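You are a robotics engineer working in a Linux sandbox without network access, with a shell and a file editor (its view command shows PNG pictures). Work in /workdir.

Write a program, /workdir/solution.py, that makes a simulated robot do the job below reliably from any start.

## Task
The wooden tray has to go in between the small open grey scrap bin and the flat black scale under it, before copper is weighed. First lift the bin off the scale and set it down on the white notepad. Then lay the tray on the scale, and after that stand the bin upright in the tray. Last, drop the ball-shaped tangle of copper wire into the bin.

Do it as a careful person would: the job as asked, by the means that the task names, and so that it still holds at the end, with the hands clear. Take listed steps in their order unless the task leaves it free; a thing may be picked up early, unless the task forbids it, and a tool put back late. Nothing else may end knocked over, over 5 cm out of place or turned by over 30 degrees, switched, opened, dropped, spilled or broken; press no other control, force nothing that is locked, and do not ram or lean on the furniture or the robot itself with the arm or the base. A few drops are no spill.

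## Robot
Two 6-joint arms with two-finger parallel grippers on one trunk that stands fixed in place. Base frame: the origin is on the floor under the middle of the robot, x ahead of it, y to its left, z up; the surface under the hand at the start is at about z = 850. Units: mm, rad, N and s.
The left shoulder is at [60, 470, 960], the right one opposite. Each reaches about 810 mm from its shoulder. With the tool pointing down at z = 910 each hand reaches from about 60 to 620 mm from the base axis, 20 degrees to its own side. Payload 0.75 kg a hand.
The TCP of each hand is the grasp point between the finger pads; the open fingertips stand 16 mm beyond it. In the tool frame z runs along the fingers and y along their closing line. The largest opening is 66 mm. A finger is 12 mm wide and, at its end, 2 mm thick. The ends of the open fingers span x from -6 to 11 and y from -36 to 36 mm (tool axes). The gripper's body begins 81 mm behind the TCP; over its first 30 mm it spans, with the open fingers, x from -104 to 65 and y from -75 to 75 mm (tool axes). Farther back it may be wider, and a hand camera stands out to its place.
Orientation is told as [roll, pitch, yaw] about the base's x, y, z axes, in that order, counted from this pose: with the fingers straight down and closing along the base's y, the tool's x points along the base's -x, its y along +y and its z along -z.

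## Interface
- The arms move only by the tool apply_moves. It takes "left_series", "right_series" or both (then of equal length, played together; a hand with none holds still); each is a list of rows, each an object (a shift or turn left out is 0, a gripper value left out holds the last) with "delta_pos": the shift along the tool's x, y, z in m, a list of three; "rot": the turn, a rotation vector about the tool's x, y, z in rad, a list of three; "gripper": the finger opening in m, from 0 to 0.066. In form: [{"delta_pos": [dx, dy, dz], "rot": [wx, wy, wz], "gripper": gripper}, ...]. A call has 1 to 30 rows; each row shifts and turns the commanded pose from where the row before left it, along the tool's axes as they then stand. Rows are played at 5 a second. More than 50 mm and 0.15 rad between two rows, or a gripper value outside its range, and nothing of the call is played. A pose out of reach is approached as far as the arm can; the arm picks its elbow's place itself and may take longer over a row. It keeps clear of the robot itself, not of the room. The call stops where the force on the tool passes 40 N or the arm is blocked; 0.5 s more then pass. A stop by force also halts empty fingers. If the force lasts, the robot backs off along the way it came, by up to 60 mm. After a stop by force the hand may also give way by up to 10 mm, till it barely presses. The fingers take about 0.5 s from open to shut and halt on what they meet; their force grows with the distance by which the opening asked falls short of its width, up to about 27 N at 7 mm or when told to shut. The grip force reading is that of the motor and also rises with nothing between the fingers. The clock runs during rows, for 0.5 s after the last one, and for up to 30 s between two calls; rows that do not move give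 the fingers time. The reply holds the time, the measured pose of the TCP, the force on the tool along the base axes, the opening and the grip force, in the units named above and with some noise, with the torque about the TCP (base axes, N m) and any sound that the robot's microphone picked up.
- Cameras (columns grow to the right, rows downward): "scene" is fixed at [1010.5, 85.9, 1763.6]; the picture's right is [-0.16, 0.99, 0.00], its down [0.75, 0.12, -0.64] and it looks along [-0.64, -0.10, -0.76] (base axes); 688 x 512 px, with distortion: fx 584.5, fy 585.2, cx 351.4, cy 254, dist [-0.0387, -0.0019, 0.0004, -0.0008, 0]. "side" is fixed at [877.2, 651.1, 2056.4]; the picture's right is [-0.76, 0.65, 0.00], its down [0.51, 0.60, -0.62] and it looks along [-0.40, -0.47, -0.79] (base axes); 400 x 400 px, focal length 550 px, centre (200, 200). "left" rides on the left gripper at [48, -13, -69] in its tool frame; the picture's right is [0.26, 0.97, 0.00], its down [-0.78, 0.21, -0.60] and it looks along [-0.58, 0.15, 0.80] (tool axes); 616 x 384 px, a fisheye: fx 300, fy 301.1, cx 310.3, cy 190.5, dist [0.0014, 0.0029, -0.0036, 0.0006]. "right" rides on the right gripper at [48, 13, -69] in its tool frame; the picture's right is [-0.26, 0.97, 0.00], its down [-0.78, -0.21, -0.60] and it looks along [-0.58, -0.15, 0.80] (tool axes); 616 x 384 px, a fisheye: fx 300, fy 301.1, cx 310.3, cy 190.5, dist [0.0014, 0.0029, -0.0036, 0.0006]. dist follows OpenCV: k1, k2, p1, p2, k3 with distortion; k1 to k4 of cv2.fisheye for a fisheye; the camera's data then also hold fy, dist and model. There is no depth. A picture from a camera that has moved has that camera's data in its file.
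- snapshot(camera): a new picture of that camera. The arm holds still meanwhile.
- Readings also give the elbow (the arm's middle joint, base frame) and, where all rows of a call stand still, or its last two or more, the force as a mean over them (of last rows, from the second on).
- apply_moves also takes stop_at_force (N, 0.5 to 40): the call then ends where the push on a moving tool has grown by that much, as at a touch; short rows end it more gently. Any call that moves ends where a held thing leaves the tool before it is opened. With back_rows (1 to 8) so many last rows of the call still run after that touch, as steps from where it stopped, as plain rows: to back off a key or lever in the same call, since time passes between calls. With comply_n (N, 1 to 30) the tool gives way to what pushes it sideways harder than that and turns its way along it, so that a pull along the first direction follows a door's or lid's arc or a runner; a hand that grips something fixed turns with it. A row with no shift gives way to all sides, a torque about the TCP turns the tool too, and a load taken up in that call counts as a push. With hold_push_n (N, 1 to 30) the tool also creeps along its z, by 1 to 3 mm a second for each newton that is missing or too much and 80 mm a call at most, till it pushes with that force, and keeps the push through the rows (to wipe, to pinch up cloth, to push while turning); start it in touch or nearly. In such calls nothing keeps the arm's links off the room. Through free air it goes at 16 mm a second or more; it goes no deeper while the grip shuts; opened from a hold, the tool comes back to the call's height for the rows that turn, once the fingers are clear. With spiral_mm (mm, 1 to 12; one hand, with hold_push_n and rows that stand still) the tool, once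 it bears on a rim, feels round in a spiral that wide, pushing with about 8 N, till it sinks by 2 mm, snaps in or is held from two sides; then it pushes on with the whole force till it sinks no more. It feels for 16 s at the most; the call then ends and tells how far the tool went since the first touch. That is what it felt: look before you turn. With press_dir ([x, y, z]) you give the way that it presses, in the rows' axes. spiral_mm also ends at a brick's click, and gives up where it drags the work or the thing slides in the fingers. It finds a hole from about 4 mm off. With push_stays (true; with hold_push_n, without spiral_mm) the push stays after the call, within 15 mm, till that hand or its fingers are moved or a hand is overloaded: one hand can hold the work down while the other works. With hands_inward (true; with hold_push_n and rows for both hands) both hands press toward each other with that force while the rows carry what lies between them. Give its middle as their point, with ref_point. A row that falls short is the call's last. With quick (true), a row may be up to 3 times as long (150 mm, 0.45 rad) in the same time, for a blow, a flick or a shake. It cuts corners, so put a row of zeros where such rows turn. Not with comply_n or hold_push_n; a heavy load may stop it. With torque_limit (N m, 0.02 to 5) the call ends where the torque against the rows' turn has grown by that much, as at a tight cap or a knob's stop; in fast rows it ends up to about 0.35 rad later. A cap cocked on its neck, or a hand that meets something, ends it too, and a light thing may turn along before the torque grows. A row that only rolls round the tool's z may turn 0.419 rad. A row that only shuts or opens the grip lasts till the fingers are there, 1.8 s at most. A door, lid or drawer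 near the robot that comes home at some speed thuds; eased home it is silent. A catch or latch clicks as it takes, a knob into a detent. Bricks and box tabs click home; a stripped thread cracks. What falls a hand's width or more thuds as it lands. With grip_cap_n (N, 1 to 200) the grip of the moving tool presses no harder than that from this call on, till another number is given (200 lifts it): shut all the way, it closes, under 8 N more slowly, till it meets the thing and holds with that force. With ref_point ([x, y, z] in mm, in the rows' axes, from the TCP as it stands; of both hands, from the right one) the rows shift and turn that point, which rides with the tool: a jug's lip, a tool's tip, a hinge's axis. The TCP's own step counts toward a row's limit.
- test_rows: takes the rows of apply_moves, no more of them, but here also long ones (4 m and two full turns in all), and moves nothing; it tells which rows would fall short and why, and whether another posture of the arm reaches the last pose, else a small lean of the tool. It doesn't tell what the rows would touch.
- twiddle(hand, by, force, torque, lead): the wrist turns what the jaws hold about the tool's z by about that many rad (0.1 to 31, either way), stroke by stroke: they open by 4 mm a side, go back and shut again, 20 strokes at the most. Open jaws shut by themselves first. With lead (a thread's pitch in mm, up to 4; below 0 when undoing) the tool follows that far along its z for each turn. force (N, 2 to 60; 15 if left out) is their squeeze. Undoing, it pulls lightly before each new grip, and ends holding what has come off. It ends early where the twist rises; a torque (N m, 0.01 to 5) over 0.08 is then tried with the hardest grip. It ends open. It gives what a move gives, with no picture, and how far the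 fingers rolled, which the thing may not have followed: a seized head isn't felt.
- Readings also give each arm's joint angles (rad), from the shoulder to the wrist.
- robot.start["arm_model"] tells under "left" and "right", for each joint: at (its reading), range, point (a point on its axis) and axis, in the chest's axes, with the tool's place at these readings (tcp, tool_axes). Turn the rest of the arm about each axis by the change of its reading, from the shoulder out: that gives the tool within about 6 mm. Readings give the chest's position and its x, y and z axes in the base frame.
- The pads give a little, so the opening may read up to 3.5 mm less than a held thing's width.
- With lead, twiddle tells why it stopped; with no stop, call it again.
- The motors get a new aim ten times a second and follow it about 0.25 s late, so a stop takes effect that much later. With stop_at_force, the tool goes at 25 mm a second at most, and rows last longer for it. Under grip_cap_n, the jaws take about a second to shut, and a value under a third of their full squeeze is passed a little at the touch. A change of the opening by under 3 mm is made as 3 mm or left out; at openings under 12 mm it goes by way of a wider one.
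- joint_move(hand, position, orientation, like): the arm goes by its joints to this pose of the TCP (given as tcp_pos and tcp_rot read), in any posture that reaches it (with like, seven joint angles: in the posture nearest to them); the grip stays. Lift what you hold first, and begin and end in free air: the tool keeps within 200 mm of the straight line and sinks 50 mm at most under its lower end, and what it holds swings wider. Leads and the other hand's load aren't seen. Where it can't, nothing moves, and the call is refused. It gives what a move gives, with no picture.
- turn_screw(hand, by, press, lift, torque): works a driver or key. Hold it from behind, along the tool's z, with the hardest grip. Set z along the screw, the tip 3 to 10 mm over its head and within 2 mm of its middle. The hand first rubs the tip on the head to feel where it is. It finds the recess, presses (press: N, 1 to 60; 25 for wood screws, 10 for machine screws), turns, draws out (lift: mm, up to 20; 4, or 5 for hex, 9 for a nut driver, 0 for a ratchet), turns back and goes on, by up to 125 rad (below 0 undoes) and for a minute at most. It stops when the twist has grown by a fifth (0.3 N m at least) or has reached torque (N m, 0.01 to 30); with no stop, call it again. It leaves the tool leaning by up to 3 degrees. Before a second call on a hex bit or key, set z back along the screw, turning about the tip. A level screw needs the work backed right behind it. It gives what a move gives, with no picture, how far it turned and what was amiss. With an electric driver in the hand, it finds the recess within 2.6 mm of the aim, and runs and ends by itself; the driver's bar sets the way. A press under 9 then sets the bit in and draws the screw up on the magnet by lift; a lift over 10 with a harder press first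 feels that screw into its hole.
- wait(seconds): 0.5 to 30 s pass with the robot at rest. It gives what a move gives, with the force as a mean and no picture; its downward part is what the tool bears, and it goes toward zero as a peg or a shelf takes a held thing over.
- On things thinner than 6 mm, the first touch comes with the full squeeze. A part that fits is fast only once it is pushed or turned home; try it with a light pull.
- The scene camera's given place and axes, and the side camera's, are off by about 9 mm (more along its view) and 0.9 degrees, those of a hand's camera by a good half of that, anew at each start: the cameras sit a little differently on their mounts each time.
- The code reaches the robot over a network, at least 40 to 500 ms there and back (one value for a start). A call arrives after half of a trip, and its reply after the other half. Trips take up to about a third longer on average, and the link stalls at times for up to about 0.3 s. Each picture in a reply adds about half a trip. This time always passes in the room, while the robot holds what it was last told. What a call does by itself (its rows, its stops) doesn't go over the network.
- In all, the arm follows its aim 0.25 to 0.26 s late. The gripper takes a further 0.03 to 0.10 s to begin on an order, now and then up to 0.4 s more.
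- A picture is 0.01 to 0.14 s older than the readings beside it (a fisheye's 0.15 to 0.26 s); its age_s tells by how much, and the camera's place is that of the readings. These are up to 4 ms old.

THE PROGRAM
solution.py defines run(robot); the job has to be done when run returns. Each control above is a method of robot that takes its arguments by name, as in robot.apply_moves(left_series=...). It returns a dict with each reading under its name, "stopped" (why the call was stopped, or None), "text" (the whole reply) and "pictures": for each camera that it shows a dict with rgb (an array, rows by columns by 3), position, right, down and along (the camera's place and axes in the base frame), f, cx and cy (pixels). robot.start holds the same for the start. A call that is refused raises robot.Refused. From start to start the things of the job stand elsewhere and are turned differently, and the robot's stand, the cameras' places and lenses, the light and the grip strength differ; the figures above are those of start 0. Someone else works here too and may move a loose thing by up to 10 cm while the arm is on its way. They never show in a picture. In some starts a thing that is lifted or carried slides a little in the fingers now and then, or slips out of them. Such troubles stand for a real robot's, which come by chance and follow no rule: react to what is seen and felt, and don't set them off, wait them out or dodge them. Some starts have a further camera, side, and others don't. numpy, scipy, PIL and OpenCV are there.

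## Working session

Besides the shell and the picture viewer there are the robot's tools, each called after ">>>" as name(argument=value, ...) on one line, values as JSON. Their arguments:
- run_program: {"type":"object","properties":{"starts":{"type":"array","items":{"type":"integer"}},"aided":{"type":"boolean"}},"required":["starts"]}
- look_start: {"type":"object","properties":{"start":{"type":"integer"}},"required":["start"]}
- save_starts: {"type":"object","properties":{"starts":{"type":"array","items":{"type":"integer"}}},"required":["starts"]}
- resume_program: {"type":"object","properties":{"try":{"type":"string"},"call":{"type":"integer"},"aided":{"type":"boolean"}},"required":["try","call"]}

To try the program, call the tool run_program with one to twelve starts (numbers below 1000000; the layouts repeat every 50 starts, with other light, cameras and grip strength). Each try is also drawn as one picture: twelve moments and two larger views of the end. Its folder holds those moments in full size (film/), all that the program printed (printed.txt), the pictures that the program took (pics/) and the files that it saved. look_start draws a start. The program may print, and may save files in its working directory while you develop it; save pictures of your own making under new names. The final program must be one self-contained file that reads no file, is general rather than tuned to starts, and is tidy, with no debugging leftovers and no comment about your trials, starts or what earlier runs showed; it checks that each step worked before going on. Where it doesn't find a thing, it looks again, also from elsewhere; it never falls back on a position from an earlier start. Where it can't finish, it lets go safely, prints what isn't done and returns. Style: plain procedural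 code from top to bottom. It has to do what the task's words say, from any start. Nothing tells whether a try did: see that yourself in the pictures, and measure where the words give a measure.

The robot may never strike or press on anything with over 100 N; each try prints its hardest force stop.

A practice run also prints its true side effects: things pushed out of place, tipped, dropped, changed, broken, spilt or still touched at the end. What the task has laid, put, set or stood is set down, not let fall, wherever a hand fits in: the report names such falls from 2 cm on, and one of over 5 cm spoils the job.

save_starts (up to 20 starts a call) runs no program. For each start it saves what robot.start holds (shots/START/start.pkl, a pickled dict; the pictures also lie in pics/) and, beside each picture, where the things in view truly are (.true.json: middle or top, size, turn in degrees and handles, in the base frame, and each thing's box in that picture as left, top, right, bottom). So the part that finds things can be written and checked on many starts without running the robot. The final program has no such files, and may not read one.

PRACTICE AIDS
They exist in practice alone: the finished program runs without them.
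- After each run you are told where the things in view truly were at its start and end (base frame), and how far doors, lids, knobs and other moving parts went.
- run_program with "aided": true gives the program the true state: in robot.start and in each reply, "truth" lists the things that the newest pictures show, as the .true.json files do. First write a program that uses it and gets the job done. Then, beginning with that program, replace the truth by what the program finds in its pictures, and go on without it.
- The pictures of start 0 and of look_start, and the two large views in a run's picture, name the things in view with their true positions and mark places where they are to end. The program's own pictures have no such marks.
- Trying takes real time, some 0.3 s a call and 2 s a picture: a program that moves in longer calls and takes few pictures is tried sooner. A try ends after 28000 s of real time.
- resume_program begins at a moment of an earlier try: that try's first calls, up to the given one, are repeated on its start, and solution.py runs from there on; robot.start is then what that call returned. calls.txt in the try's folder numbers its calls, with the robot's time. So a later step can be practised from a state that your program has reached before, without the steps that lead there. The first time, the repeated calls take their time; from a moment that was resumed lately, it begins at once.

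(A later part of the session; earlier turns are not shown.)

>>> run_program(starts=[1,2,3,4,5,8,16,18], aided=true)

```text
start 1: the program ran to its end; ended at 76 s after 66 calls; force stops 0; side effects: none; picture: runs/006_start1/film.png
truly, at the start (base frame, mm): parts bin middle [460.0, -60.0, 931.0], turned 90.0 degrees; notepad middle [350.0, -318.0, 854.0], turned -167.0 degrees; wooden tray middle [392.0, 215.0, 865.0], turned -86.0 degrees; kitchen scale pan top [458.0, -60.0, 868.0], turned -90.0 degrees; wooden tray top [392.0, 215.0, 858.0], turned -86.0 degrees; tangled copper wad middle [628.0, 81.0, 886.0], turned 3.0 degrees; parts bin top [460.0, -60.0, 873.0], turned 90.0 degrees; kitchen scale middle [440.0, -60.0, 859.0], turned -90.0 degrees
truly, at the end (base frame, mm): parts bin middle [460.0, -60.0, 931.0], turned 90.0 degrees; notepad middle [350.0, -318.0, 854.0], turned -167.0 degrees; wooden tray middle [392.0, 215.0, 865.0], turned -86.0 degrees; kitchen scale pan top [458.0, -60.0, 868.0], turned -90.0 degrees; wooden tray top [392.0, 215.0, 858.0], turned -86.0 degrees; tangled copper wad middle [628.0, 81.0, 886.0], turned 3.0 degrees; parts bin top [460.0, -60.0, 873.0], turned 90.0 degrees; copper wire hank middle [622.0, 240.0, 858.0], turned 42.0 degrees; green scrap carton middle [674.0, 304.0, 915.0], turned 51.0 degrees; copper wire hank middle [673.0, 284.0, 858.0], turned 51.0 degrees; kitchen scale middle [440.0, -60.0, 859.0], turned -90.0 degrees; spliced lead middle [600.0, -120.0, 853.0], turned 102.0 degrees; small red pliers middle [780.0, 247.0, 855.0], turned -124.0 degrees; small red pliers handle middle [797.0, 244.0, 855.0], turned to 0.0 degrees (shut 0.0, open 32.0); copper wire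 hank middle [701.0, 347.0, 858.0], turned 60.0 degrees; large motor stator middle [896.0, -8.0, 944.0], turned 97.0 degrees
truly, parts that move: small red pliers handle turns from 0 (shut) to 32 (open) degrees: 0 at the start, 0 to 0 on the way, 0 at the end
[628.0, 81.0, 886.0], 3.0, 0)]
grip t=47.4 [299.9, 298.0, 1127.8] m-cmd [-0.1 -2.  -2.2] [0.  0.6 0. ] F [3.1, -2.2, -0.7] g 0.0 25.2  
  snap open [('parts bi', [460.0, -60.0, 931.0], 90.0, 0), ('wooden t', [392.0, 215.0, 865.0], -86.0, 0), ('tangled ', [628.0, 81.0, 886.0], 3.0, 0)]
grip t=49.8 [299.9, 298.0, 1127.9] m-cmd [-0.1 -2.  -2.1] [0.  0.6 0. ] F [4.7, -5.2, 4.6] g 66.0 0.0  
  snap open [('parts bi', [460.0, -60.0, 931.0], 90.0, 0), ('wooden t', [392.0, 215.0, 865.0], -86.0, 0), ('tangled ', [628.0, 81.0, 886.0], 3.0, 0)]
pose t=54.9 [484.9, 219.5, 1040.1] m-cmd [-0.9 -2.1  0.1] [-0.7  0.2  0.3] F [-19.1, 9.9, -8.1] g 66.0 0.1  
  snap pose [('parts bi', [460.0, -60.0, 931.0], 90.0, 0), ('wooden t', [392.0, 215.0, 865.0], -86.0, 0), ('tangled ', [628.0, 81.0, 886.0], 3.0, 0)]
pose t=58.0 [487.6, 219.5, 963.1] m-cmd [ 1.8 -2.1  3.1] [-0.9 -0.1  0.3] F [1.5, -1.0, 5.6] g 66.0 0.0  
  snap pose [('parts bi', [460.0, -60.0, 931.0], 90.0, 0), ('wooden t', [392.0, 215.0, 865.0], -86.0, 0), ('tangled ', [628.0, 81.0, 886.0], 3.0, 0)]
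pose t=61.0 [485.9, 223.4, 1035.0] m-cmd [ 0.1  1.8 -5. ] [-0.2  0.9  0.3] F [-10.6, 5.5, -7.7] g 66.0 0.0  
  snap pose [('parts bi', [460.0, -60.0, 931.0], 90.0, 0), ('wooden t', [392.0, 215.0, 865.0], -86.0, 0), ('tangled ', [628.0, 81.0, 886.0], 3.0, 0)]
pose t=64.9 [380.9, 128.3, 1028.5] m-cmd [  0.9  -1.7 -11.5] [ 0.9  1.5 -0.4] F [15.3, -14.9, 4.7] g 66.0 0.0  
  snap pose [('parts bi', [460.0, -60.0, 931.0], 90.0, 0), ('wooden t', [392.0, 215.0, 865.0], -86.0, 0), ('tangled ', [628.0, 81.0, 886.0], 3.0, 0)]
pose t=68.4 [398.6, 109.5, 949.9] m-cmd [ -1.4  -0.5 -10.1] [0.7 1.3 0.2] F [12.5, -11.7, -1.4] g 66.0 0.0  
  snap pose [('parts bi', [460.0, -60.0, 931.0], 90.0, 0), ('wooden t', [392.0, 215.0, 865.0], -86.0, 0), ('tangled ', [628.0, 81.0, 886.0], 3.0, 0)]
pose t=72.0 [533.6, 139.2, 1042.1] m-cmd [-4.4 -1.8  2.1] [-0.5  0.2 -0. ] F [-13.8, 8.9, -5.6] g 66.0 0.0  
  snap pose [('parts bi', [460.0, -60.0, 931.0], 90.0, 0), ('wooden t', [392.0, 215.0, 865.0], -86.0, 0), ('tangled ', [628.0, 81.0, 886.0], 3.0, 0)]
wad t=75.2 [575.6, 109.7, 993.1] m-cmd [-2.4 -1.3  3.1] [-0.5  0.4  0.1] F [-22.5, 15.2, -6.5] g 66.0 0.3  
  snap wad [('parts bi', [460.0, -60.0, 931.0], 90.0, 0), ('wooden t', [392.0, 215.0, 865.0], -86.0, 0), ('tangled ', [628.0, 81.0, 886.0], 3.0, 0)]
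  snap wad [('parts bi', [460.0, -60.0, 931.0], 90.0, 0), ('wooden t', [392.0, 215.0, 865.0], -86.0, 0), ('tangled ', [628.0, 81.0, 886.0], 3.0, 0)]

start 2: the program ran to its end; ended at 83 s after 66 calls; force stops 0; side effects: none; picture: runs/006_start2/film.png
truly, at the start (base frame, mm): parts bin middle [460.0, 40.0, 931.0], turned 90.0 degrees; notepad middle [393.0, -191.0, 854.0], turned -96.0 degrees; wooden tray middle [367.0, 326.0, 865.0], turned 99.0 degrees; kitchen scale pan top [458.0, 40.0, 868.0], turned -90.0 degrees; wooden tray top [367.0, 326.0, 858.0], turned 99.0 degrees; tangled copper wad middle [618.0, 195.0, 886.0], turned 109.0 degrees; parts bin top [460.0, 40.0, 873.0], turned 90.0 degrees; kitchen scale middle [440.0, 40.0, 859.0], turned -90.0 degrees; steel rule middle [624.0, -464.0, 851.0], turned 122.0 degrees
truly, at the end (base frame, mm): parts bin middle [460.0, 40.0, 931.0], turned 90.0 degrees; notepad middle [393.0, -191.0, 854.0], turned -96.0 degrees; wooden tray middle [367.0, 326.0, 865.0], turned 99.0 degrees; kitchen scale pan top [458.0, 40.0, 868.0], turned -90.0 degrees; wooden tray top [367.0, 326.0, 858.0], turned 99.0 degrees; tangled copper wad middle [618.0, 195.0, 886.0], turned 109.0 degrees; parts bin top [460.0, 40.0, 873.0], turned 90.0 degrees; copper wire hank middle [622.0, 340.0, 858.0], turned 42.0 degrees; green scrap carton middle [674.0, 404.0, 915.0], turned 51.0 degrees; copper wire hank middle [673.0, 384.0, 858.0], turned 51.0 degrees; kitchen scale middle [440.0, 40.0, 859.0], turned -90.0 degrees; spliced lead middle [600.0, -20.0, 853.0], turned 102.0 degrees; small red pliers middle [780.0, 347.0, 855.0], turned -124.0 degrees; copper wire hank middle [701.0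, 447.0, 858.0], turned 60.0 degrees; small red pliers handle middle [797.0, 344.0, 855.0], turned to 0.0 degrees (shut 0.0, open 32.0); blue wire offcut middle [863.0, 270.0, 855.0], turned -34.0 degrees
truly, parts that move: small red pliers handle turns from 0 (shut) to 32 (open) degrees: 0 at the start, 0 to 0 on the way, 0 at the end
95.0, 886.0], 109.0, 0)]
grip t=51.4 [304.2, 300.3, 1128.3] m-cmd [ 4.2  0.3 -1.7] [ 0.2  0.5 -0.1] F [4.4, -6.1, 1.6] g 0.0 26.0  
  snap open [('parts bi', [460.0, 40.0, 931.0], 90.0, 0), ('wooden t', [367.0, 326.0, 865.0], 99.0, 0), ('tangled ', [618.0, 195.0, 886.0], 109.0, 0)]
grip t=54.1 [303.6, 300.3, 1128.2] m-cmd [ 3.6  0.3 -1.8] [ 0.1  0.6 -0.2] F [4.9, -4.6, 1.4] g 66.0 0.1  
  snap open [('parts bi', [460.0, 40.0, 931.0], 90.0, 0), ('wooden t', [367.0, 326.0, 865.0], 99.0, 0), ('tangled ', [618.0, 195.0, 886.0], 109.0, 0)]
pose t=59.4 [457.0, 341.5, 1039.9] m-cmd [-2.8  0.8 -0.1] [-0.4 -0.  -0. ] F [-16.1, 4.2, -7.7] g 66.0 0.0  
  snap pose [('parts bi', [460.0, 40.0, 931.0], 90.0, 0), ('wooden t', [367.0, 326.0, 865.0], 99.0, 0), ('tangled ', [618.0, 195.0, 886.0], 109.0, 0)]
pose t=62.9 [460.5, 340.2, 965.0] m-cmd [ 0.7 -0.5  5. ] [-0.5 -0.4  0.1] F [3.2, 0.0, 7.4] g 66.0 0.1  
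  snap pose [('parts bi', [460.0, 40.0, 931.0], 90.0, 0), ('wooden t', [367.0, 326.0, 865.0], 99.0, 0), ('tangled ', [618.0, 195.0, 886.0], 109.0, 0)]
pose t=66.3 [457.9, 341.2, 1026.6] m-cmd [ -1.9   0.5 -13.4] [0.2 1.9 0. ] F [-0.7, -0.7, -8.8] g 66.0 0.1  
  snap pose [('parts bi', [460.0, 40.0, 931.0], 90.0, 0), ('wooden t', [367.0, 326.0, 865.0], 99.0, 0), ('tangled ', [618.0, 195.0, 886.0], 109.0, 0)]
pose t=70.4 [381.9, 230.4, 1031.5] m-cmd [ 1.9  0.4 -8.5] [ 0.5  1.  -0.1] F [14.9, -10.3, 5.1] g 66.0 0.0  
  snap pose [('parts bi', [460.0, 40.0, 931.0], 90.0, 0), ('wooden t', [367.0, 326.0, 865.0], 99.0, 0), ('tangled ', [618.0, 195.0, 886.0], 109.0, 0)]
pose t=74.2 [400.1, 209.7, 952.5] m-cmd [ 0.1 -0.3 -7.5] [ 0.9  1.1 -0.1] F [12.6, -9.3, 0.2] g 66.0 0.1  
  snap pose [('parts bi', [460.0, 40.0, 931.0], 90.0, 0), ('wooden t', [367.0, 326.0, 865.0], 99.0, 0), ('tangled ', [618.0, 195.0, 886.0], 109.0, 0)]
pose t=78.2 [525.4, 254.5, 1040.0] m-cmd [-2.6 -0.5  0. ] [-0.1  0.2 -0.3] F [-15.4, 6.3, -7.2] g 66.0 0.1  
  snap pose [('parts bi', [460.0, 40.0, 931.0], 90.0, 0), ('wooden t', [367.0, 326.0, 865.0], 99.0, 0), ('tangled ', [618.0, 195.0, 886.0], 109.0, 0)]
wad t=81.8 [568.0, 226.5, 990.1] m-cmd [0.  1.5 0.1] [-0.4  0.2  0.2] F [-26.6, 13.5, -8.9] g 66.0 0.0  
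  snap wad [('parts bi', [460.0, 40.0, 931.0], 90.0, 0), ('wooden t', [367.0, 326.0, 865.0], 99.0, 0), ('tangled ', [618.0, 195.0, 886.0], 109.0, 0)]
  snap wad [('parts bi', [460.0, 40.0, 931.0], 90.0, 0), ('wooden t', [367.0, 326.0, 865.0], 99.0, 0), ('tangled ', [618.0, 195.0, 886.0], 109.0, 0)]

start 3: the program ran to its end; ended at 59 s after 66 calls; force stops 0; side effects: none; picture: runs/006_start3/film.png
truly, at the start (base frame, mm): parts bin middle [460.0, -10.0, 931.0], turned 90.0 degrees; notepad middle [338.0, -266.0, 854.0], turned -177.0 degrees; wooden tray middle [370.0, 255.0, 865.0], turned 176.0 degrees; kitchen scale pan top [458.0, -10.0, 868.0], turned -90.0 degrees; wooden tray top [370.0, 255.0, 858.0], turned 176.0 degrees; tangled copper wad middle [591.0, 129.0, 886.0], turned -93.0 degrees; parts bin top [460.0, -10.0, 873.0], turned 90.0 degrees; kitchen scale middle [440.0, -10.0, 859.0], turned -90.0 degrees; steel rule middle [624.0, -514.0, 851.0], turned 122.0 degrees
truly, at the end (base frame, mm): parts bin middle [460.0, -10.0, 931.0], turned 90.0 degrees; notepad middle [338.0, -266.0, 854.0], turned -177.0 degrees; wooden tray middle [370.0, 255.0, 865.0], turned 176.0 degrees; kitchen scale pan top [458.0, -10.0, 868.0], turned -90.0 degrees; wooden tray top [370.0, 255.0, 858.0], turned 176.0 degrees; tangled copper wad middle [591.0, 129.0, 886.0], turned -93.0 degrees; parts bin top [460.0, -10.0, 873.0], turned 90.0 degrees; copper wire hank middle [622.0, 290.0, 858.0], turned 42.0 degrees; kitchen scale middle [440.0, -10.0, 859.0], turned -90.0 degrees; green scrap carton middle [674.0, 354.0, 915.0], turned 51.0 degrees; copper wire hank middle [673.0, 334.0, 858.0], turned 51.0 degrees; spliced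 lead middle [600.0, -70.0, 853.0], turned 102.0 degrees; small red pliers middle [780.0, 297.0, 855.0], turned -124.0 degrees; copper wire hank middle [701.0, 397.0, 858.0], turned 60.0 degrees; small red pliers handle middle [797.0, 294.0, 855.0], turned to 0.0 degrees (shut 0.0, open 32.0); blue wire offcut middle [863.0, 220.0, 855.0], turned -34.0 degrees
truly, parts that move: kitchen scale tare button slides from 0 (shut) to 2 (open) mm: 1.1 at the start, 1.1 to 1.1 on the way, 1.1 at the end; small red pliers handle turns from 0 (shut) to 32 (open) degrees: 0 at the start, 0 to 0 on the way, 0 at the end
.0, 0)]
grip t=37.5 [301.2, 298.6, 1127.8] m-cmd [ 1.2 -1.4 -2.2] [ 0.1  0.5 -0.1] F [6.9, -7.8, 6.9] g 0.0 25.1  
  snap open [('parts bi', [460.0, -10.0, 931.0], 90.0, 0), ('wooden t', [370.0, 255.0, 865.0], 176.0, 0), ('tangled ', [591.0, 129.0, 886.0], -93.0, 0)]
grip t=39.5 [300.9, 298.9, 1127.7] m-cmd [ 0.9 -1.1 -2.3] [ 0.1  0.6 -0.1] F [5.3, -3.7, 0.8] g 66.0 0.1  
  snap open [('parts bi', [460.0, -10.0, 931.0], 90.0, 0), ('wooden t', [370.0, 255.0, 865.0], 176.0, 0), ('tangled ', [591.0, 129.0, 886.0], -93.0, 0)]
pose t=42.4 [374.0, 349.2, 1044.2] m-cmd [-2.6  0.4  4.2] [-0.2 -0.4  0.2] F [-4.4, -0.5, 0.9] g 66.0 0.0  
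  snap pose [('parts bi', [460.0, -10.0, 931.0], 90.0, 0), ('wooden t', [370.0, 255.0, 865.0], 176.0, 0), ('tangled ', [591.0, 129.0, 886.0], -93.0, 0)]
pose t=44.9 [376.2, 348.6, 966.5] m-cmd [-0.4 -0.2  6.5] [-0.3 -0.7  0.2] F [1.8, -1.6, 6.6] g 66.0 0.0  
  snap pose [('parts bi', [460.0, -10.0, 931.0], 90.0, 0), ('wooden t', [370.0, 255.0, 865.0], 176.0, 0), ('tangled ', [591.0, 129.0, 886.0], -93.0, 0)]
pose t=47.4 [374.5, 348.8, 1030.9] m-cmd [-2.1  0.  -9.1] [0.4 1.3 0.2] F [-0.5, 0.3, -8.5] g 66.0 0.1  
  snap pose [('parts bi', [460.0, -10.0, 931.0], 90.0, 0), ('wooden t', [370.0, 255.0, 865.0], 176.0, 0), ('tangled ', [591.0, 129.0, 886.0], -93.0, 0)]
pose t=50.5 [378.2, 181.3, 1042.4] m-cmd [-1.8  1.3  2.4] [-0.3 -0.1  0.5] F [-11.9, 12.6, -8.1] g 66.0 0.0  
  snap pose [('parts bi', [460.0, -10.0, 931.0], 90.0, 0), ('wooden t', [370.0, 255.0, 865.0], 176.0, 0), ('tangled ', [591.0, 129.0, 886.0], -93.0, 0)]
pose t=53.4 [399.5, 159.6, 953.2] m-cmd [-0.5 -0.4 -6.8] [1.  0.9 0.1] F [13.2, -9.9, 0.6] g 66.0 0.0  
  snap pose [('parts bi', [460.0, -10.0, 931.0], 90.0, 0), ('wooden t', [370.0, 255.0, 865.0], 176.0, 0), ('tangled ', [591.0, 129.0, 886.0], -93.0, 0)]
pose t=56.2 [499.1, 188.7, 1040.9] m-cmd [-1.9 -0.3  0.9] [-0.3  0.2 -0.4] F [-14.6, 9.0, -6.3] g 66.0 0.1  
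  snap pose [('parts bi', [460.0, -10.0, 931.0], 90.0, 0), ('wooden t', [370.0, 255.0, 865.0], 176.0, 0), ('tangled ', [591.0, 129.0, 886.0], -93.0, 0)]
wad t=59.0 [539.1, 158.0, 991.0] m-cmd [-1.9 -1.   1. ] [-0.   0.2  0.1] F [-24.9, 16.2, -9.4] g 66.0 0.1  
  snap wad [('parts bi', [460.0, -10.0, 931.0], 90.0, 0), ('wooden t', [370.0, 255.0, 865.0], 176.0, 0), ('tangled ', [591.0, 129.0, 886.0], -93.0, 0)]
  snap wad [('parts bi', [460.0, -10.0, 931.0], 90.0, 0), ('wooden t', [370.0, 255.0, 865.0], 176.0, 0), ('tangled ', [591.0, 129.0, 886.0], -93.0, 0)]

start 4: the program ran to its end; ended at 64 s after 66 calls; force stops 0; side effects: none; picture: runs/006_start4/film.png
truly, at the start (base frame, mm): parts bin middle [460.0, -10.0, 931.0], turned 90.0 degrees; notepad middle [397.0, -291.0, 854.0], turned 179.0 degrees; wooden tray middle [383.0, 255.0, 865.0], turned -175.0 degrees; kitchen scale pan top [458.0, -10.0, 868.0], turned -90.0 degrees; wooden tray top [383.0, 255.0, 858.0], turned -175.0 degrees; tangled copper wad middle [649.0, 138.0, 886.0], turned 6.0 degrees; parts bin top [460.0, -10.0, 873.0], turned 90.0 degrees; kitchen scale middle [440.0, -10.0, 859.0], turned -90.0 degrees; steel rule middle [624.0, -514.0, 851.0], turned 122.0 degrees
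truly, at the end (base frame, mm): parts bin middle [460.0, -10.0, 931.0], turned 90.0 degrees; notepad middle [397.0, -291.0, 854.0], turned 179.0 degrees; wooden tray middle [383.0, 255.0, 865.0], turned -175.0 degrees; kitchen scale pan top [458.0, -10.0, 868.0], turned -90.0 degrees; wooden tray top [383.0, 255.0, 858.0], turned -175.0 degrees; tangled copper wad middle [649.0, 138.0, 886.0], turned 6.0 degrees; parts bin top [460.0, -10.0, 873.0], turned 90.0 degrees; copper wire hank middle [622.0, 290.0, 858.0], turned 42.0 degrees; green scrap carton middle [674.0, 354.0, 915.0], turned 51.0 degrees; copper wire hank middle [673.0, 334.0, 858.0], turned 51.0 degrees; kitchen scale middle [440.0, -10.0, 859.0], turned -90.0 degrees; small red pliers middle [780.0, 297.0, 855.0], turned -124.0 degrees; spliced lead middle [600.0, -70.0, 853.0], turned 102.0 degrees; small red pliers handle middle [797.0, 294.0, 855.0], turned to 0.0 degrees (shut 0.0, open 32.0); copper wire hank middle [701.0, 397.0, 858.0], turned 60.0 degrees; blue wire offcut middle [863.0, 220.0, 855.0], turned -34.0 degrees
truly, parts that move: small red pliers handle turns from 0 (shut) to 32 (open) degrees: 0 at the start, 0 to 0 on the way, 0 at the end
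.0, 886.0], 6.0, 0)]
grip t=40.6 [302.7, 298.5, 1126.5] m-cmd [ 2.7 -1.5 -3.5] [0.1 0.7 0.3] F [7.0, -6.0, 5.0] g 0.0 25.6  
  snap open [('parts bi', [460.0, -10.0, 931.0], 90.0, 0), ('wooden t', [383.0, 255.0, 865.0], -175.0, 0), ('tangled ', [649.0, 138.0, 886.0], 6.0, 0)]
grip t=42.8 [302.7, 298.5, 1126.6] m-cmd [ 2.7 -1.5 -3.4] [0.1 0.7 0.2] F [6.5, -6.4, 4.4] g 65.9 0.0  
  snap open [('parts bi', [460.0, -10.0, 931.0], 90.0, 0), ('wooden t', [383.0, 255.0, 865.0], -175.0, 0), ('tangled ', [649.0, 138.0, 886.0], 6.0, 0)]
pose t=45.8 [372.1, 348.8, 1042.6] m-cmd [-2.7  0.2  2.6] [-0.8 -0.4 -0. ] F [-4.6, 0.9, 1.5] g 65.9 0.1  
  snap pose [('parts bi', [460.0, -10.0, 931.0], 90.0, 0), ('wooden t', [383.0, 255.0, 865.0], -175.0, 0), ('tangled ', [649.0, 138.0, 886.0], 6.0, 0)]
pose t=48.4 [374.2, 348.5, 963.8] m-cmd [-0.6 -0.1  3.8] [-0.9 -0.6 -0. ] F [-0.5, 0.2, 4.7] g 65.9 0.0  
  snap pose [('parts bi', [460.0, -10.0, 931.0], 90.0, 0), ('wooden t', [383.0, 255.0, 865.0], -175.0, 0), ('tangled ', [649.0, 138.0, 886.0], 6.0, 0)]
pose t=51.0 [374.2, 348.3, 1030.3] m-cmd [-0.6 -0.3 -9.7] [-0.2  1.4 -0.1] F [3.2, -1.9, -8.5] g 65.9 0.1  
  snap pose [('parts bi', [460.0, -10.0, 931.0], 90.0, 0), ('wooden t', [383.0, 255.0, 865.0], -175.0, 0), ('tangled ', [649.0, 138.0, 886.0], 6.0, 0)]
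pose t=54.4 [377.3, 180.9, 1043.7] m-cmd [-2.7  0.9  3.7] [-0.8 -0.   0.4] F [-11.4, 11.2, -7.1] g 65.9 0.1  
  snap pose [('parts bi', [460.0, -10.0, 931.0], 90.0, 0), ('wooden t', [383.0, 255.0, 865.0], -175.0, 0), ('tangled ', [649.0, 138.0, 886.0], 6.0, 0)]
pose t=57.4 [401.1, 160.4, 950.5] m-cmd [ 1.1  0.4 -9.5] [0.8 1.2 0. ] F [12.7, -10.3, 0.1] g 65.9 0.0  
  snap pose [('parts bi', [460.0, -10.0, 931.0], 90.0, 0), ('wooden t', [383.0, 255.0, 865.0], -175.0, 0), ('tangled ', [649.0, 138.0, 886.0], 6.0, 0)]
pose t=60.8 [557.6, 197.4, 1043.3] m-cmd [-1.4 -0.6  3.3] [-0.8  0.4 -0.1] F [-16.2, 8.0, -5.7] g 65.9 0.0  
  snap pose [('parts bi', [460.0, -10.0, 931.0], 90.0, 0), ('wooden t', [383.0, 255.0, 865.0], -175.0, 0), ('tangled ', [649.0, 138.0, 886.0], 6.0, 0)]
wad t=63.4 [598.4, 170.6, 992.1] m-cmd [-0.6  2.6  2.1] [-0.5  0.3  0. ] F [-22.7, 14.2, -7.5] g 65.9 0.0  
  snap wad [('parts bi', [460.0, -10.0, 931.0], 90.0, 0), ('wooden t', [383.0, 255.0, 865.0], -175.0, 0), ('tangled ', [649.0, 138.0, 886.0], 6.0, 0)]
  snap wad [('parts bi', [460.0, -10.0, 931.0], 90.0, 0), ('wooden t', [383.0, 255.0, 865.0], -175.0, 0), ('tangled ', [649.0, 138.0, 886.0], 6.0, 0)]

start 5: the program ran to its end; ended at 61 s after 66 calls; force stops 0; side effects: none; picture: runs/006_start5/film.png
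truly, at the start (base frame, mm): parts bin middle [460.0, 40.0, 931.0], turned 90.0 degrees; notepad middle [394.0, -256.0, 854.0], turned -10.0 degrees; wooden tray middle [366.0, 285.0, 865.0], turned 97.0 degrees; kitchen scale pan top [458.0, 40.0, 868.0], turned -90.0 degrees; wooden tray top [366.0, 285.0, 858.0], turned 97.0 degrees; tangled copper wad middle [590.0, 186.0, 886.0], turned -92.0 degrees; parts bin top [460.0, 40.0, 873.0], turned 90.0 degrees; kitchen scale middle [440.0, 40.0, 859.0], turned -90.0 degrees; steel rule middle [624.0, -464.0, 851.0], turned 122.0 degrees
truly, at the end (base frame, mm): parts bin middle [460.0, 40.0, 931.0], turned 90.0 degrees; notepad middle [394.0, -256.0, 854.0], turned -10.0 degrees; wooden tray middle [366.0, 285.0, 865.0], turned 97.0 degrees; kitchen scale pan top [458.0, 40.0, 868.0], turned -90.0 degrees; wooden tray top [366.0, 285.0, 858.0], turned 97.0 degrees; tangled copper wad middle [590.0, 186.0, 886.0], turned -92.0 degrees; parts bin top [460.0, 40.0, 873.0], turned 90.0 degrees; copper wire hank middle [622.0, 340.0, 858.0], turned 42.0 degrees; green scrap carton middle [674.0, 404.0, 915.0], turned 51.0 degrees; kitchen scale middle [440.0, 40.0, 859.0], turned -90.0 degrees; copper wire hank middle [673.0, 384.0, 858.0], turned 51.0 degrees; spliced lead middle [600.0, -20.0, 853.0], turned 102.0 degrees; copper wire hank middle [701.0, 447.0, 858.0], turned 60.0 degrees; blue wire offcut middle [863.0, 270.0, 855.0], turned -34.0 degrees; cardboard sheet middle [865.0, 92.0, 852.0], turned 83.0 degrees; large motor stator middle [896.0, 92.0, 944.0], turned 97.0 degrees
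.0, 186.0, 886.0], -92.0, 0)]
grip t=37.3 [300.5, 299.1, 1127.2] m-cmd [ 0.5 -0.9 -2.8] [0.4 0.7 0.1] F [7.9, -7.7, 7.6] g 0.0 25.5  
  snap open [('parts bi', [460.0, 40.0, 931.0], 90.0, 0), ('wooden t', [366.0, 285.0, 865.0], 97.0, 0), ('tangled ', [590.0, 186.0, 886.0], -92.0, 0)]
grip t=39.3 [300.4, 299.2, 1127.2] m-cmd [ 0.4 -0.8 -2.8] [0.4 0.7 0.1] F [6.3, -5.5, 3.8] g 66.0 0.0  
  snap open [('parts bi', [460.0, 40.0, 931.0], 90.0, 0), ('wooden t', [366.0, 285.0, 865.0], 97.0, 0), ('tangled ', [590.0, 186.0, 886.0], -92.0, 0)]
pose t=43.7 [457.6, 297.1, 1040.9] m-cmd [-1.7  0.6  0.9] [-0.6  0.1  0.1] F [-15.5, 6.0, -7.5] g 66.0 0.1  
  snap pose [('parts bi', [460.0, 40.0, 931.0], 90.0, 0), ('wooden t', [366.0, 285.0, 865.0], 97.0, 0), ('tangled ', [590.0, 186.0, 886.0], -92.0, 0)]
pose t=46.1 [459.4, 297.4, 966.2] m-cmd [0.1 0.9 6.2] [-0.8 -0.2  0.1] F [2.4, -0.8, 6.0] g 66.0 0.0  
  snap pose [('parts bi', [460.0, 40.0, 931.0], 90.0, 0), ('wooden t', [366.0, 285.0, 865.0], 97.0, 0), ('tangled ', [590.0, 186.0, 886.0], -92.0, 0)]
pose t=48.5 [459.2, 297.8, 1030.5] m-cmd [-0.1  1.3 -9.5] [-0.   1.6 -0. ] F [-3.7, 0.6, -7.5] g 66.0 0.0  
  snap pose [('parts bi', [460.0, 40.0, 931.0], 90.0, 0), ('wooden t', [366.0, 285.0, 865.0], 97.0, 0), ('tangled ', [590.0, 186.0, 886.0], -92.0, 0)]
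pose t=51.8 [382.6, 229.0, 1031.2] m-cmd [ 2.6 -1.  -8.8] [ 0.7  1.2 -0.1] F [14.9, -10.9, 3.9] g 66.0 0.0  
  snap pose [('parts bi', [460.0, 40.0, 931.0], 90.0, 0), ('wooden t', [366.0, 285.0, 865.0], 97.0, 0), ('tangled ', [590.0, 186.0, 886.0], -92.0, 0)]
pose t=54.6 [399.8, 209.0, 951.9] m-cmd [-0.2 -1.  -8.1] [ 0.5  1.  -0. ] F [12.3, -9.3, -0.6] g 66.0 0.1  
  snap pose [('parts bi', [460.0, 40.0, 931.0], 90.0, 0), ('wooden t', [366.0, 285.0, 865.0], 97.0, 0), ('tangled ', [590.0, 186.0, 886.0], -92.0, 0)]
pose t=57.4 [497.9, 245.8, 1040.1] m-cmd [-2.1 -0.2  0.1] [-0.4  0.1 -0.1] F [-12.6, 5.9, -5.4] g 66.0 0.0  
  snap pose [('parts bi', [460.0, 40.0, 931.0], 90.0, 0), ('wooden t', [366.0, 285.0, 865.0], 97.0, 0), ('tangled ', [590.0, 186.0, 886.0], -92.0, 0)]
wad t=60.2 [539.2, 216.8, 991.8] m-cmd [-0.8  0.8  1.8] [-0.5  0.1  0.1] F [-25.3, 14.8, -8.4] g 66.0 0.0  
  snap wad [('parts bi', [460.0, 40.0, 931.0], 90.0, 0), ('wooden t', [366.0, 285.0, 865.0], 97.0, 0), ('tangled ', [590.0, 186.0, 886.0], -92.0, 0)]
  snap wad [('parts bi', [460.0, 40.0, 931.0], 90.0, 0), ('wooden t', [366.0, 285.0, 865.0], 97.0, 0), ('tangled ', [590.0, 186.0, 886.0], -92.0, 0)]

start 8: the program ran to its end; ended at 85 s after 66 calls; force stops 0; side effects: none; picture: runs/006_start8/film.png
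truly, at the start (base frame, mm): parts bin middle [460.0, 40.0, 931.0], turned 90.0 degrees; notepad middle [394.0, -165.0, 854.0], turned 101.0 degrees; wooden tray middle [389.0, 364.0, 865.0], turned 75.0 degrees; kitchen scale pan top [458.0, 40.0, 868.0], turned -90.0 degrees; wooden tray top [389.0, 364.0, 858.0], turned 75.0 degrees; tangled copper wad middle [640.0, 161.0, 886.0], turned 19.0 degrees; parts bin top [460.0, 40.0, 873.0], turned 90.0 degrees; kitchen scale middle [440.0, 40.0, 859.0], turned -90.0 degrees; steel rule middle [624.0, -464.0, 851.0], turned 122.0 degrees
truly, at the end (base frame, mm): parts bin middle [460.0, 40.0, 931.0], turned 90.0 degrees; notepad middle [394.0, -165.0, 854.0], turned 101.0 degrees; wooden tray middle [389.0, 364.0, 865.0], turned 75.0 degrees; kitchen scale pan top [458.0, 40.0, 868.0], turned -90.0 degrees; wooden tray top [389.0, 364.0, 858.0], turned 75.0 degrees; tangled copper wad middle [640.0, 161.0, 886.0], turned 19.0 degrees; parts bin top [460.0, 40.0, 873.0], turned 90.0 degrees; copper wire hank middle [622.0, 340.0, 858.0], turned 42.0 degrees; green scrap carton middle [674.0, 404.0, 915.0], turned 51.0 degrees; copper wire hank middle [673.0, 384.0, 858.0], turned 51.0 degrees; kitchen scale middle [440.0, 40.0, 859.0], turned -90.0 degrees; spliced lead middle [600.0, -20.0, 853.0], turned 102.0 degrees; small red pliers middle [780.0, 347.0, 855.0], turned -124.0 degrees; small red pliers handle middle [797.0, 344.0, 855.0], turned to 0.0 degrees (shut 0.0, open 32.0); copper wire hank middle [701.0, 447.0, 858.0], turned 60.0 degrees; large motor stator middle [896.0, 92.0, 944.0], turned 97.0 degrees
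truly, parts that move: small red pliers handle turns from 0 (shut) to 32 (open) degrees: 0 at the start, 0 to 0 on the way, 0 at the end
640.0, 161.0, 886.0], 19.0, 0)]
grip t=51.7 [300.6, 297.9, 1126.4] m-cmd [ 0.6 -2.1 -3.6] [ 0.4  0.7 -0.3] F [6.7, -5.2, 5.2] g 0.0 22.6  
  snap open [('parts bi', [460.0, 40.0, 931.0], 90.0, 0), ('wooden t', [389.0, 364.0, 865.0], 75.0, 0), ('tangled ', [640.0, 161.0, 886.0], 19.0, 0)]
grip t=55.1 [300.2, 297.1, 1126.2] m-cmd [ 0.2 -2.9 -3.8] [ 0.2  0.7 -0.4] F [0.7, -2.2, 2.7] g 65.9 0.1  
  snap open [('parts bi', [460.0, 40.0, 931.0], 90.0, 0), ('wooden t', [389.0, 364.0, 865.0], 75.0, 0), ('tangled ', [640.0, 161.0, 886.0], 19.0, 0)]
pose t=61.0 [477.2, 337.7, 1039.9] m-cmd [-2.6 -2.  -0.1] [-0.4  0.1 -0. ] F [-15.7, 4.5, -7.1] g 65.9 0.1  
  snap pose [('parts bi', [460.0, 40.0, 931.0], 90.0, 0), ('wooden t', [389.0, 364.0, 865.0], 75.0, 0), ('tangled ', [640.0, 161.0, 886.0], 19.0, 0)]
pose t=64.4 [478.2, 337.1, 963.4] m-cmd [-1.6 -2.6  3.4] [-0.5 -0.  -0. ] F [0.5, -1.4, 6.6] g 65.9 0.1  
  snap pose [('parts bi', [460.0, 40.0, 931.0], 90.0, 0), ('wooden t', [389.0, 364.0, 865.0], 75.0, 0), ('tangled ', [640.0, 161.0, 886.0], 19.0, 0)]
pose t=67.8 [479.2, 337.7, 1025.5] m-cmd [ -0.6  -2.  -14.5] [ 0.1  1.8 -0. ] F [-2.0, -0.9, -7.1] g 65.9 0.0  
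  snap pose [('parts bi', [460.0, 40.0, 931.0], 90.0, 0), ('wooden t', [389.0, 364.0, 865.0], 75.0, 0), ('tangled ', [640.0, 161.0, 886.0], 19.0, 0)]
pose t=72.5 [381.7, 230.0, 1031.2] m-cmd [ 1.7  0.  -8.8] [ 0.6  1.2 -0.3] F [14.2, -9.7, 5.2] g 65.9 0.1  
  snap pose [('parts bi', [460.0, 40.0, 931.0], 90.0, 0), ('wooden t', [389.0, 364.0, 865.0], 75.0, 0), ('tangled ', [640.0, 161.0, 886.0], 19.0, 0)]
pose t=76.4 [400.2, 209.0, 952.2] m-cmd [ 0.2 -1.  -7.8] [0.4 1.2 0.2] F [11.0, -8.4, 0.5] g 65.9 0.1  
  snap pose [('parts bi', [460.0, 40.0, 931.0], 90.0, 0), ('wooden t', [389.0, 364.0, 865.0], 75.0, 0), ('tangled ', [640.0, 161.0, 886.0], 19.0, 0)]
pose t=80.4 [546.8, 219.9, 1039.1] m-cmd [-3.2 -1.1 -0.9] [-0.2  0.3 -0.4] F [-14.2, 6.8, -5.9] g 65.9 0.1  
  snap pose [('parts bi', [460.0, 40.0, 931.0], 90.0, 0), ('wooden t', [389.0, 364.0, 865.0], 75.0, 0), ('tangled ', [640.0, 161.0, 886.0], 19.0, 0)]
wad t=83.8 [589.4, 192.3, 989.2] m-cmd [-0.6  1.3 -0.8] [-0.5  0.4 -0. ] F [-23.1, 12.5, -7.3] g 65.9 0.1  
  snap wad [('parts bi', [460.0, 40.0, 931.0], 90.0, 0), ('wooden t', [389.0, 364.0, 865.0], 75.0, 0), ('tangled ', [640.0, 161.0, 886.0], 19.0, 0)]
  snap wad [('parts bi', [460.0, 40.0, 931.0], 90.0, 0), ('wooden t', [389.0, 364.0, 865.0], 75.0, 0), ('tangled ', [640.0, 161.0, 886.0], 19.0, 0)]

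start 16: the program ran to its end; ended at 65 s after 66 calls; force stops 0; side effects: none; picture: runs/006_start16/film.png
truly, at the start (base frame, mm): parts bin middle [510.0, 40.0, 931.0], turned 90.0 degrees; notepad middle [406.0, -212.0, 854.0], turned 85.0 degrees; wooden tray middle [430.0, 331.0, 865.0], turned 109.0 degrees; kitchen scale pan top [508.0, 40.0, 868.0], turned -90.0 degrees; wooden tray top [430.0, 331.0, 858.0], turned 109.0 degrees; tangled copper wad middle [697.0, 158.0, 886.0], turned 174.0 degrees; parts bin top [510.0, 40.0, 873.0], turned 90.0 degrees; kitchen scale middle [490.0, 40.0, 859.0], turned -90.0 degrees
truly, at the end (base frame, mm): parts bin middle [510.0, 40.0, 931.0], turned 90.0 degrees; notepad middle [406.0, -212.0, 854.0], turned 85.0 degrees; wooden tray middle [430.0, 331.0, 865.0], turned 109.0 degrees; kitchen scale pan top [508.0, 40.0, 868.0], turned -90.0 degrees; wooden tray top [430.0, 331.0, 858.0], turned 109.0 degrees; tangled copper wad middle [697.0, 158.0, 886.0], turned 174.0 degrees; parts bin top [510.0, 40.0, 873.0], turned 90.0 degrees; copper wire hank middle [672.0, 340.0, 858.0], turned 42.0 degrees; green scrap carton middle [724.0, 404.0, 915.0], turned 51.0 degrees; copper wire hank middle [723.0, 384.0, 858.0], turned 51.0 degrees; spliced lead middle [650.0, -20.0, 853.0], turned 102.0 degrees; kitchen scale middle [490.0, 40.0, 859.0], turned -90.0 degrees; small red pliers middle [830.0, 347.0, 855.0], turned -124.0 degrees; small red pliers handle middle [847.0, 344.0, 855.0], turned to 0.0 degrees (shut 0.0, open 32.0); copper wire hank middle [751.0, 447.0, 858.0], turned 60.0 degrees; blue wire offcut middle [913.0, 270.0, 855.0], turned -34.0 degrees
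truly, parts that move: kitchen scale tare button slides from 0 (shut) to 2 (open) mm: 1.1 at the start, 1.1 to 1.1 on the way, 1.1 at the end; small red pliers handle turns from 0 (shut) to 32 (open) degrees: 0 at the start, 0 to 0 on the way, 0 at the end
74.0, 0)]
grip t=40.8 [300.1, 300.6, 1127.6] m-cmd [ 0.1  0.6 -2.4] [-0.   0.6  0.2] F [1.2, -2.6, -2.3] g 0.0 23.4  
  snap open [('parts bi', [510.0, 40.0, 931.0], 90.0, 0), ('wooden t', [430.0, 331.0, 865.0], 109.0, 0), ('tangled ', [697.0, 158.0, 886.0], 174.0, 0)]
grip t=42.9 [300.1, 300.6, 1127.5] m-cmd [ 0.1  0.6 -2.5] [0.  0.6 0. ] F [0.4, -1.4, -4.2] g 66.0 0.0  
  snap open [('parts bi', [510.0, 40.0, 931.0], 90.0, 0), ('wooden t', [430.0, 331.0, 865.0], 109.0, 0), ('tangled ', [697.0, 158.0, 886.0], 174.0, 0)]
pose t=47.1 [518.2, 360.2, 1038.7] m-cmd [-0.7 -1.4 -1.3] [-1.  -0.  -0.1] F [-18.9, 3.9, -7.3] g 66.0 0.1  
  snap pose [('parts bi', [510.0, 40.0, 931.0], 90.0, 0), ('wooden t', [430.0, 331.0, 865.0], 109.0, 0), ('tangled ', [697.0, 158.0, 886.0], 174.0, 0)]
pose t=49.8 [520.3, 359.9, 963.4] m-cmd [ 1.4 -1.7  3.4] [-1.1 -0.2  0.1] F [0.9, 0.4, 5.3] g 66.0 0.2  
  snap pose [('parts bi', [510.0, 40.0, 931.0], 90.0, 0), ('wooden t', [430.0, 331.0, 865.0], 109.0, 0), ('tangled ', [697.0, 158.0, 886.0], 174.0, 0)]
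pose t=52.4 [519.0, 360.2, 1031.9] m-cmd [ 0.1 -1.4 -8.1] [-0.7  1.   0. ] F [-10.8, 2.6, -6.9] g 66.0 0.1  
  snap pose [('parts bi', [510.0, 40.0, 931.0], 90.0, 0), ('wooden t', [430.0, 331.0, 865.0], 109.0, 0), ('tangled ', [697.0, 158.0, 886.0], 174.0, 0)]
pose t=55.5 [433.6, 230.6, 1027.7] m-cmd [  3.6   0.6 -12.3] [ 0.2  1.6 -0.2] F [14.8, -9.6, 2.7] g 66.0 0.0  
  snap pose [('parts bi', [510.0, 40.0, 931.0], 90.0, 0), ('wooden t', [430.0, 331.0, 865.0], 109.0, 0), ('tangled ', [697.0, 158.0, 886.0], 174.0, 0)]
pose t=58.6 [449.9, 207.6, 948.6] m-cmd [ -0.1  -2.4 -11.4] [ 0.3  1.6 -0.2] F [13.2, -9.4, -1.6] g 66.0 0.0  
  snap pose [('parts bi', [510.0, 40.0, 931.0], 90.0, 0), ('wooden t', [430.0, 331.0, 865.0], 109.0, 0), ('tangled ', [697.0, 158.0, 886.0], 174.0, 0)]
pose t=62.0 [605.3, 217.4, 1039.6] m-cmd [-1.7 -0.6 -0.4] [-0.5  0.5 -0.3] F [-18.5, 6.8, -6.0] g 66.0 0.0  
  snap pose [('parts bi', [510.0, 40.0, 931.0], 90.0, 0), ('wooden t', [430.0, 331.0, 865.0], 109.0, 0), ('tangled ', [697.0, 158.0, 886.0], 174.0, 0)]
wad t=64.6 [648.6, 188.1, 990.9] m-cmd [1.6 0.1 0.9] [-0.5  0.3  0.2] F [-25.1, 12.5, -7.1] g 66.0 0.0  
  snap wad [('parts bi', [510.0, 40.0, 931.0], 90.0, 0), ('wooden t', [430.0, 331.0, 865.0], 109.0, 0), ('tangled ', [697.0, 158.0, 886.0], 174.0, 0)]
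  snap wad [('parts bi', [510.0, 40.0, 931.0], 90.0, 0), ('wooden t', [430.0, 331.0, 865.0], 109.0, 0), ('tangled ', [697.0, 158.0, 886.0], 174.0, 0)]

start 18: the program ran to its end; ended at 64 s after 66 calls; force stops 0; side effects: none; picture: runs/006_start18/film.png
truly, at the start (base frame, mm): parts bin middle [510.0, 40.0, 931.0], turned 90.0 degrees; notepad middle [452.0, -251.0, 854.0], turned 163.0 degrees; wooden tray middle [421.0, 397.0, 865.0], turned -74.0 degrees; kitchen scale pan top [508.0, 40.0, 868.0], turned -90.0 degrees; wooden tray top [421.0, 397.0, 858.0], turned -74.0 degrees; tangled copper wad middle [670.0, 170.0, 886.0], turned 90.0 degrees; parts bin top [510.0, 40.0, 873.0], turned 90.0 degrees; kitchen scale middle [490.0, 40.0, 859.0], turned -90.0 degrees
truly, at the end (base frame, mm): parts bin middle [510.0, 40.0, 931.0], turned 90.0 degrees; notepad middle [452.0, -251.0, 854.0], turned 163.0 degrees; wooden tray middle [421.0, 397.0, 865.0], turned -74.0 degrees; kitchen scale pan top [508.0, 40.0, 868.0], turned -90.0 degrees; wooden tray top [421.0, 397.0, 858.0], turned -74.0 degrees; tangled copper wad middle [670.0, 170.0, 886.0], turned 90.0 degrees; parts bin top [510.0, 40.0, 873.0], turned 90.0 degrees; copper wire hank middle [672.0, 340.0, 858.0], turned 42.0 degrees; green scrap carton middle [724.0, 404.0, 915.0], turned 51.0 degrees; copper wire hank middle [723.0, 384.0, 858.0], turned 51.0 degrees; kitchen scale middle [490.0, 40.0, 859.0], turned -90.0 degrees; spliced lead middle [650.0, -20.0, 853.0], turned 102.0 degrees; small red pliers middle [830.0, 347.0, 855.0], turned -124.0 degrees; small red pliers handle middle [847.0, 344.0, 855.0], turned to 0.0 degrees (shut 0.0, open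 32.0); copper wire hank middle [751.0, 447.0, 858.0], turned 60.0 degrees; blue wire offcut middle [913.0, 270.0, 855.0], turned -34.0 degrees
truly, parts that move: small red pliers handle turns from 0 (shut) to 32 (open) degrees: 0 at the start, 0 to 0 on the way, 0 at the end
, 170.0, 886.0], 90.0, 0)]
grip t=40.1 [300.1, 298.2, 1127.5] m-cmd [ 0.1 -1.8 -2.5] [ 0.2  0.5 -0.1] F [6.4, -5.6, 5.2] g 0.0 26.0  
  snap open [('parts bi', [510.0, 40.0, 931.0], 90.0, 0), ('wooden t', [421.0, 397.0, 865.0], -74.0, 0), ('tangled ', [670.0, 170.0, 886.0], 90.0, 0)]
grip t=42.1 [300.0, 298.3, 1127.6] m-cmd [ 0.  -1.7 -2.4] [ 0.2  0.5 -0.1] F [4.4, -3.4, 1.0] g 66.0 0.0  
  snap open [('parts bi', [510.0, 40.0, 931.0], 90.0, 0), ('wooden t', [421.0, 397.0, 865.0], -74.0, 0), ('tangled ', [670.0, 170.0, 886.0], 90.0, 0)]
pose t=46.3 [509.3, 419.9, 1038.9] m-cmd [-2.1 -3.  -1.1] [-0.9  0.1  0.2] F [-18.3, 1.4, -8.1] g 66.0 0.0  
  snap pose [('parts bi', [510.0, 40.0, 931.0], 90.0, 0), ('wooden t', [421.0, 397.0, 865.0], -74.0, 0), ('tangled ', [670.0, 170.0, 886.0], 90.0, 0)]
pose t=48.8 [512.0, 421.5, 964.2] m-cmd [ 0.6 -1.4  4.2] [-0.9 -0.3  0.1] F [2.0, -0.7, 5.1] g 66.0 0.1  
  snap pose [('parts bi', [510.0, 40.0, 931.0], 90.0, 0), ('wooden t', [421.0, 397.0, 865.0], -74.0, 0), ('tangled ', [670.0, 170.0, 886.0], 90.0, 0)]
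pose t=51.4 [512.2, 423.8, 1030.3] m-cmd [ 0.8  0.9 -9.7] [-0.6  1.1  0.2] F [-9.9, 0.4, -8.8] g 66.0 0.1  
  snap pose [('parts bi', [510.0, 40.0, 931.0], 90.0, 0), ('wooden t', [421.0, 397.0, 865.0], -74.0, 0), ('tangled ', [670.0, 170.0, 886.0], 90.0, 0)]
pose t=54.8 [433.0, 232.2, 1039.8] m-cmd [ 3.   2.2 -0.2] [-0.2 -0.  -0. ] F [-10.5, 6.1, -4.6] g 66.0 0.1  
  snap pose [('parts bi', [510.0, 40.0, 931.0], 90.0, 0), ('wooden t', [421.0, 397.0, 865.0], -74.0, 0), ('tangled ', [670.0, 170.0, 886.0], 90.0, 0)]
pose t=57.7 [449.0, 208.5, 951.0] m-cmd [-1.  -1.5 -9. ] [0.5 1.5 0.1] F [12.6, -9.5, -0.1] g 66.0 0.2  
  snap pose [('parts bi', [510.0, 40.0, 931.0], 90.0, 0), ('wooden t', [421.0, 397.0, 865.0], -74.0, 0), ('tangled ', [670.0, 170.0, 886.0], 90.0, 0)]
pose t=60.9 [578.8, 229.5, 1041.8] m-cmd [-1.2 -0.5  1.8] [-0.3  0.1  0. ] F [-17.2, 7.8, -6.5] g 66.0 0.0  
  snap pose [('parts bi', [510.0, 40.0, 931.0], 90.0, 0), ('wooden t', [421.0, 397.0, 865.0], -74.0, 0), ('tangled ', [670.0, 170.0, 886.0], 90.0, 0)]
wad t=63.5 [621.0, 203.1, 990.4] m-cmd [1.  3.1 0.4] [-0.1  0.2  0. ] F [-26.5, 12.5, -7.7] g 66.0 0.1  
  snap wad [('parts bi', [510.0, 40.0, 931.0], 90.0, 0), ('wooden t', [421.0, 397.0, 865.0], -74.0, 0), ('tangled ', [670.0, 170.0, 886.0], 90.0, 0)]
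  snap wad [('parts bi', [510.0, 40.0, 931.0], 90.0, 0), ('wooden t', [421.0, 397.0, 865.0], -74.0, 0), ('tangled ', [670.0, 170.0, 886.0], 90.0, 0)]
```

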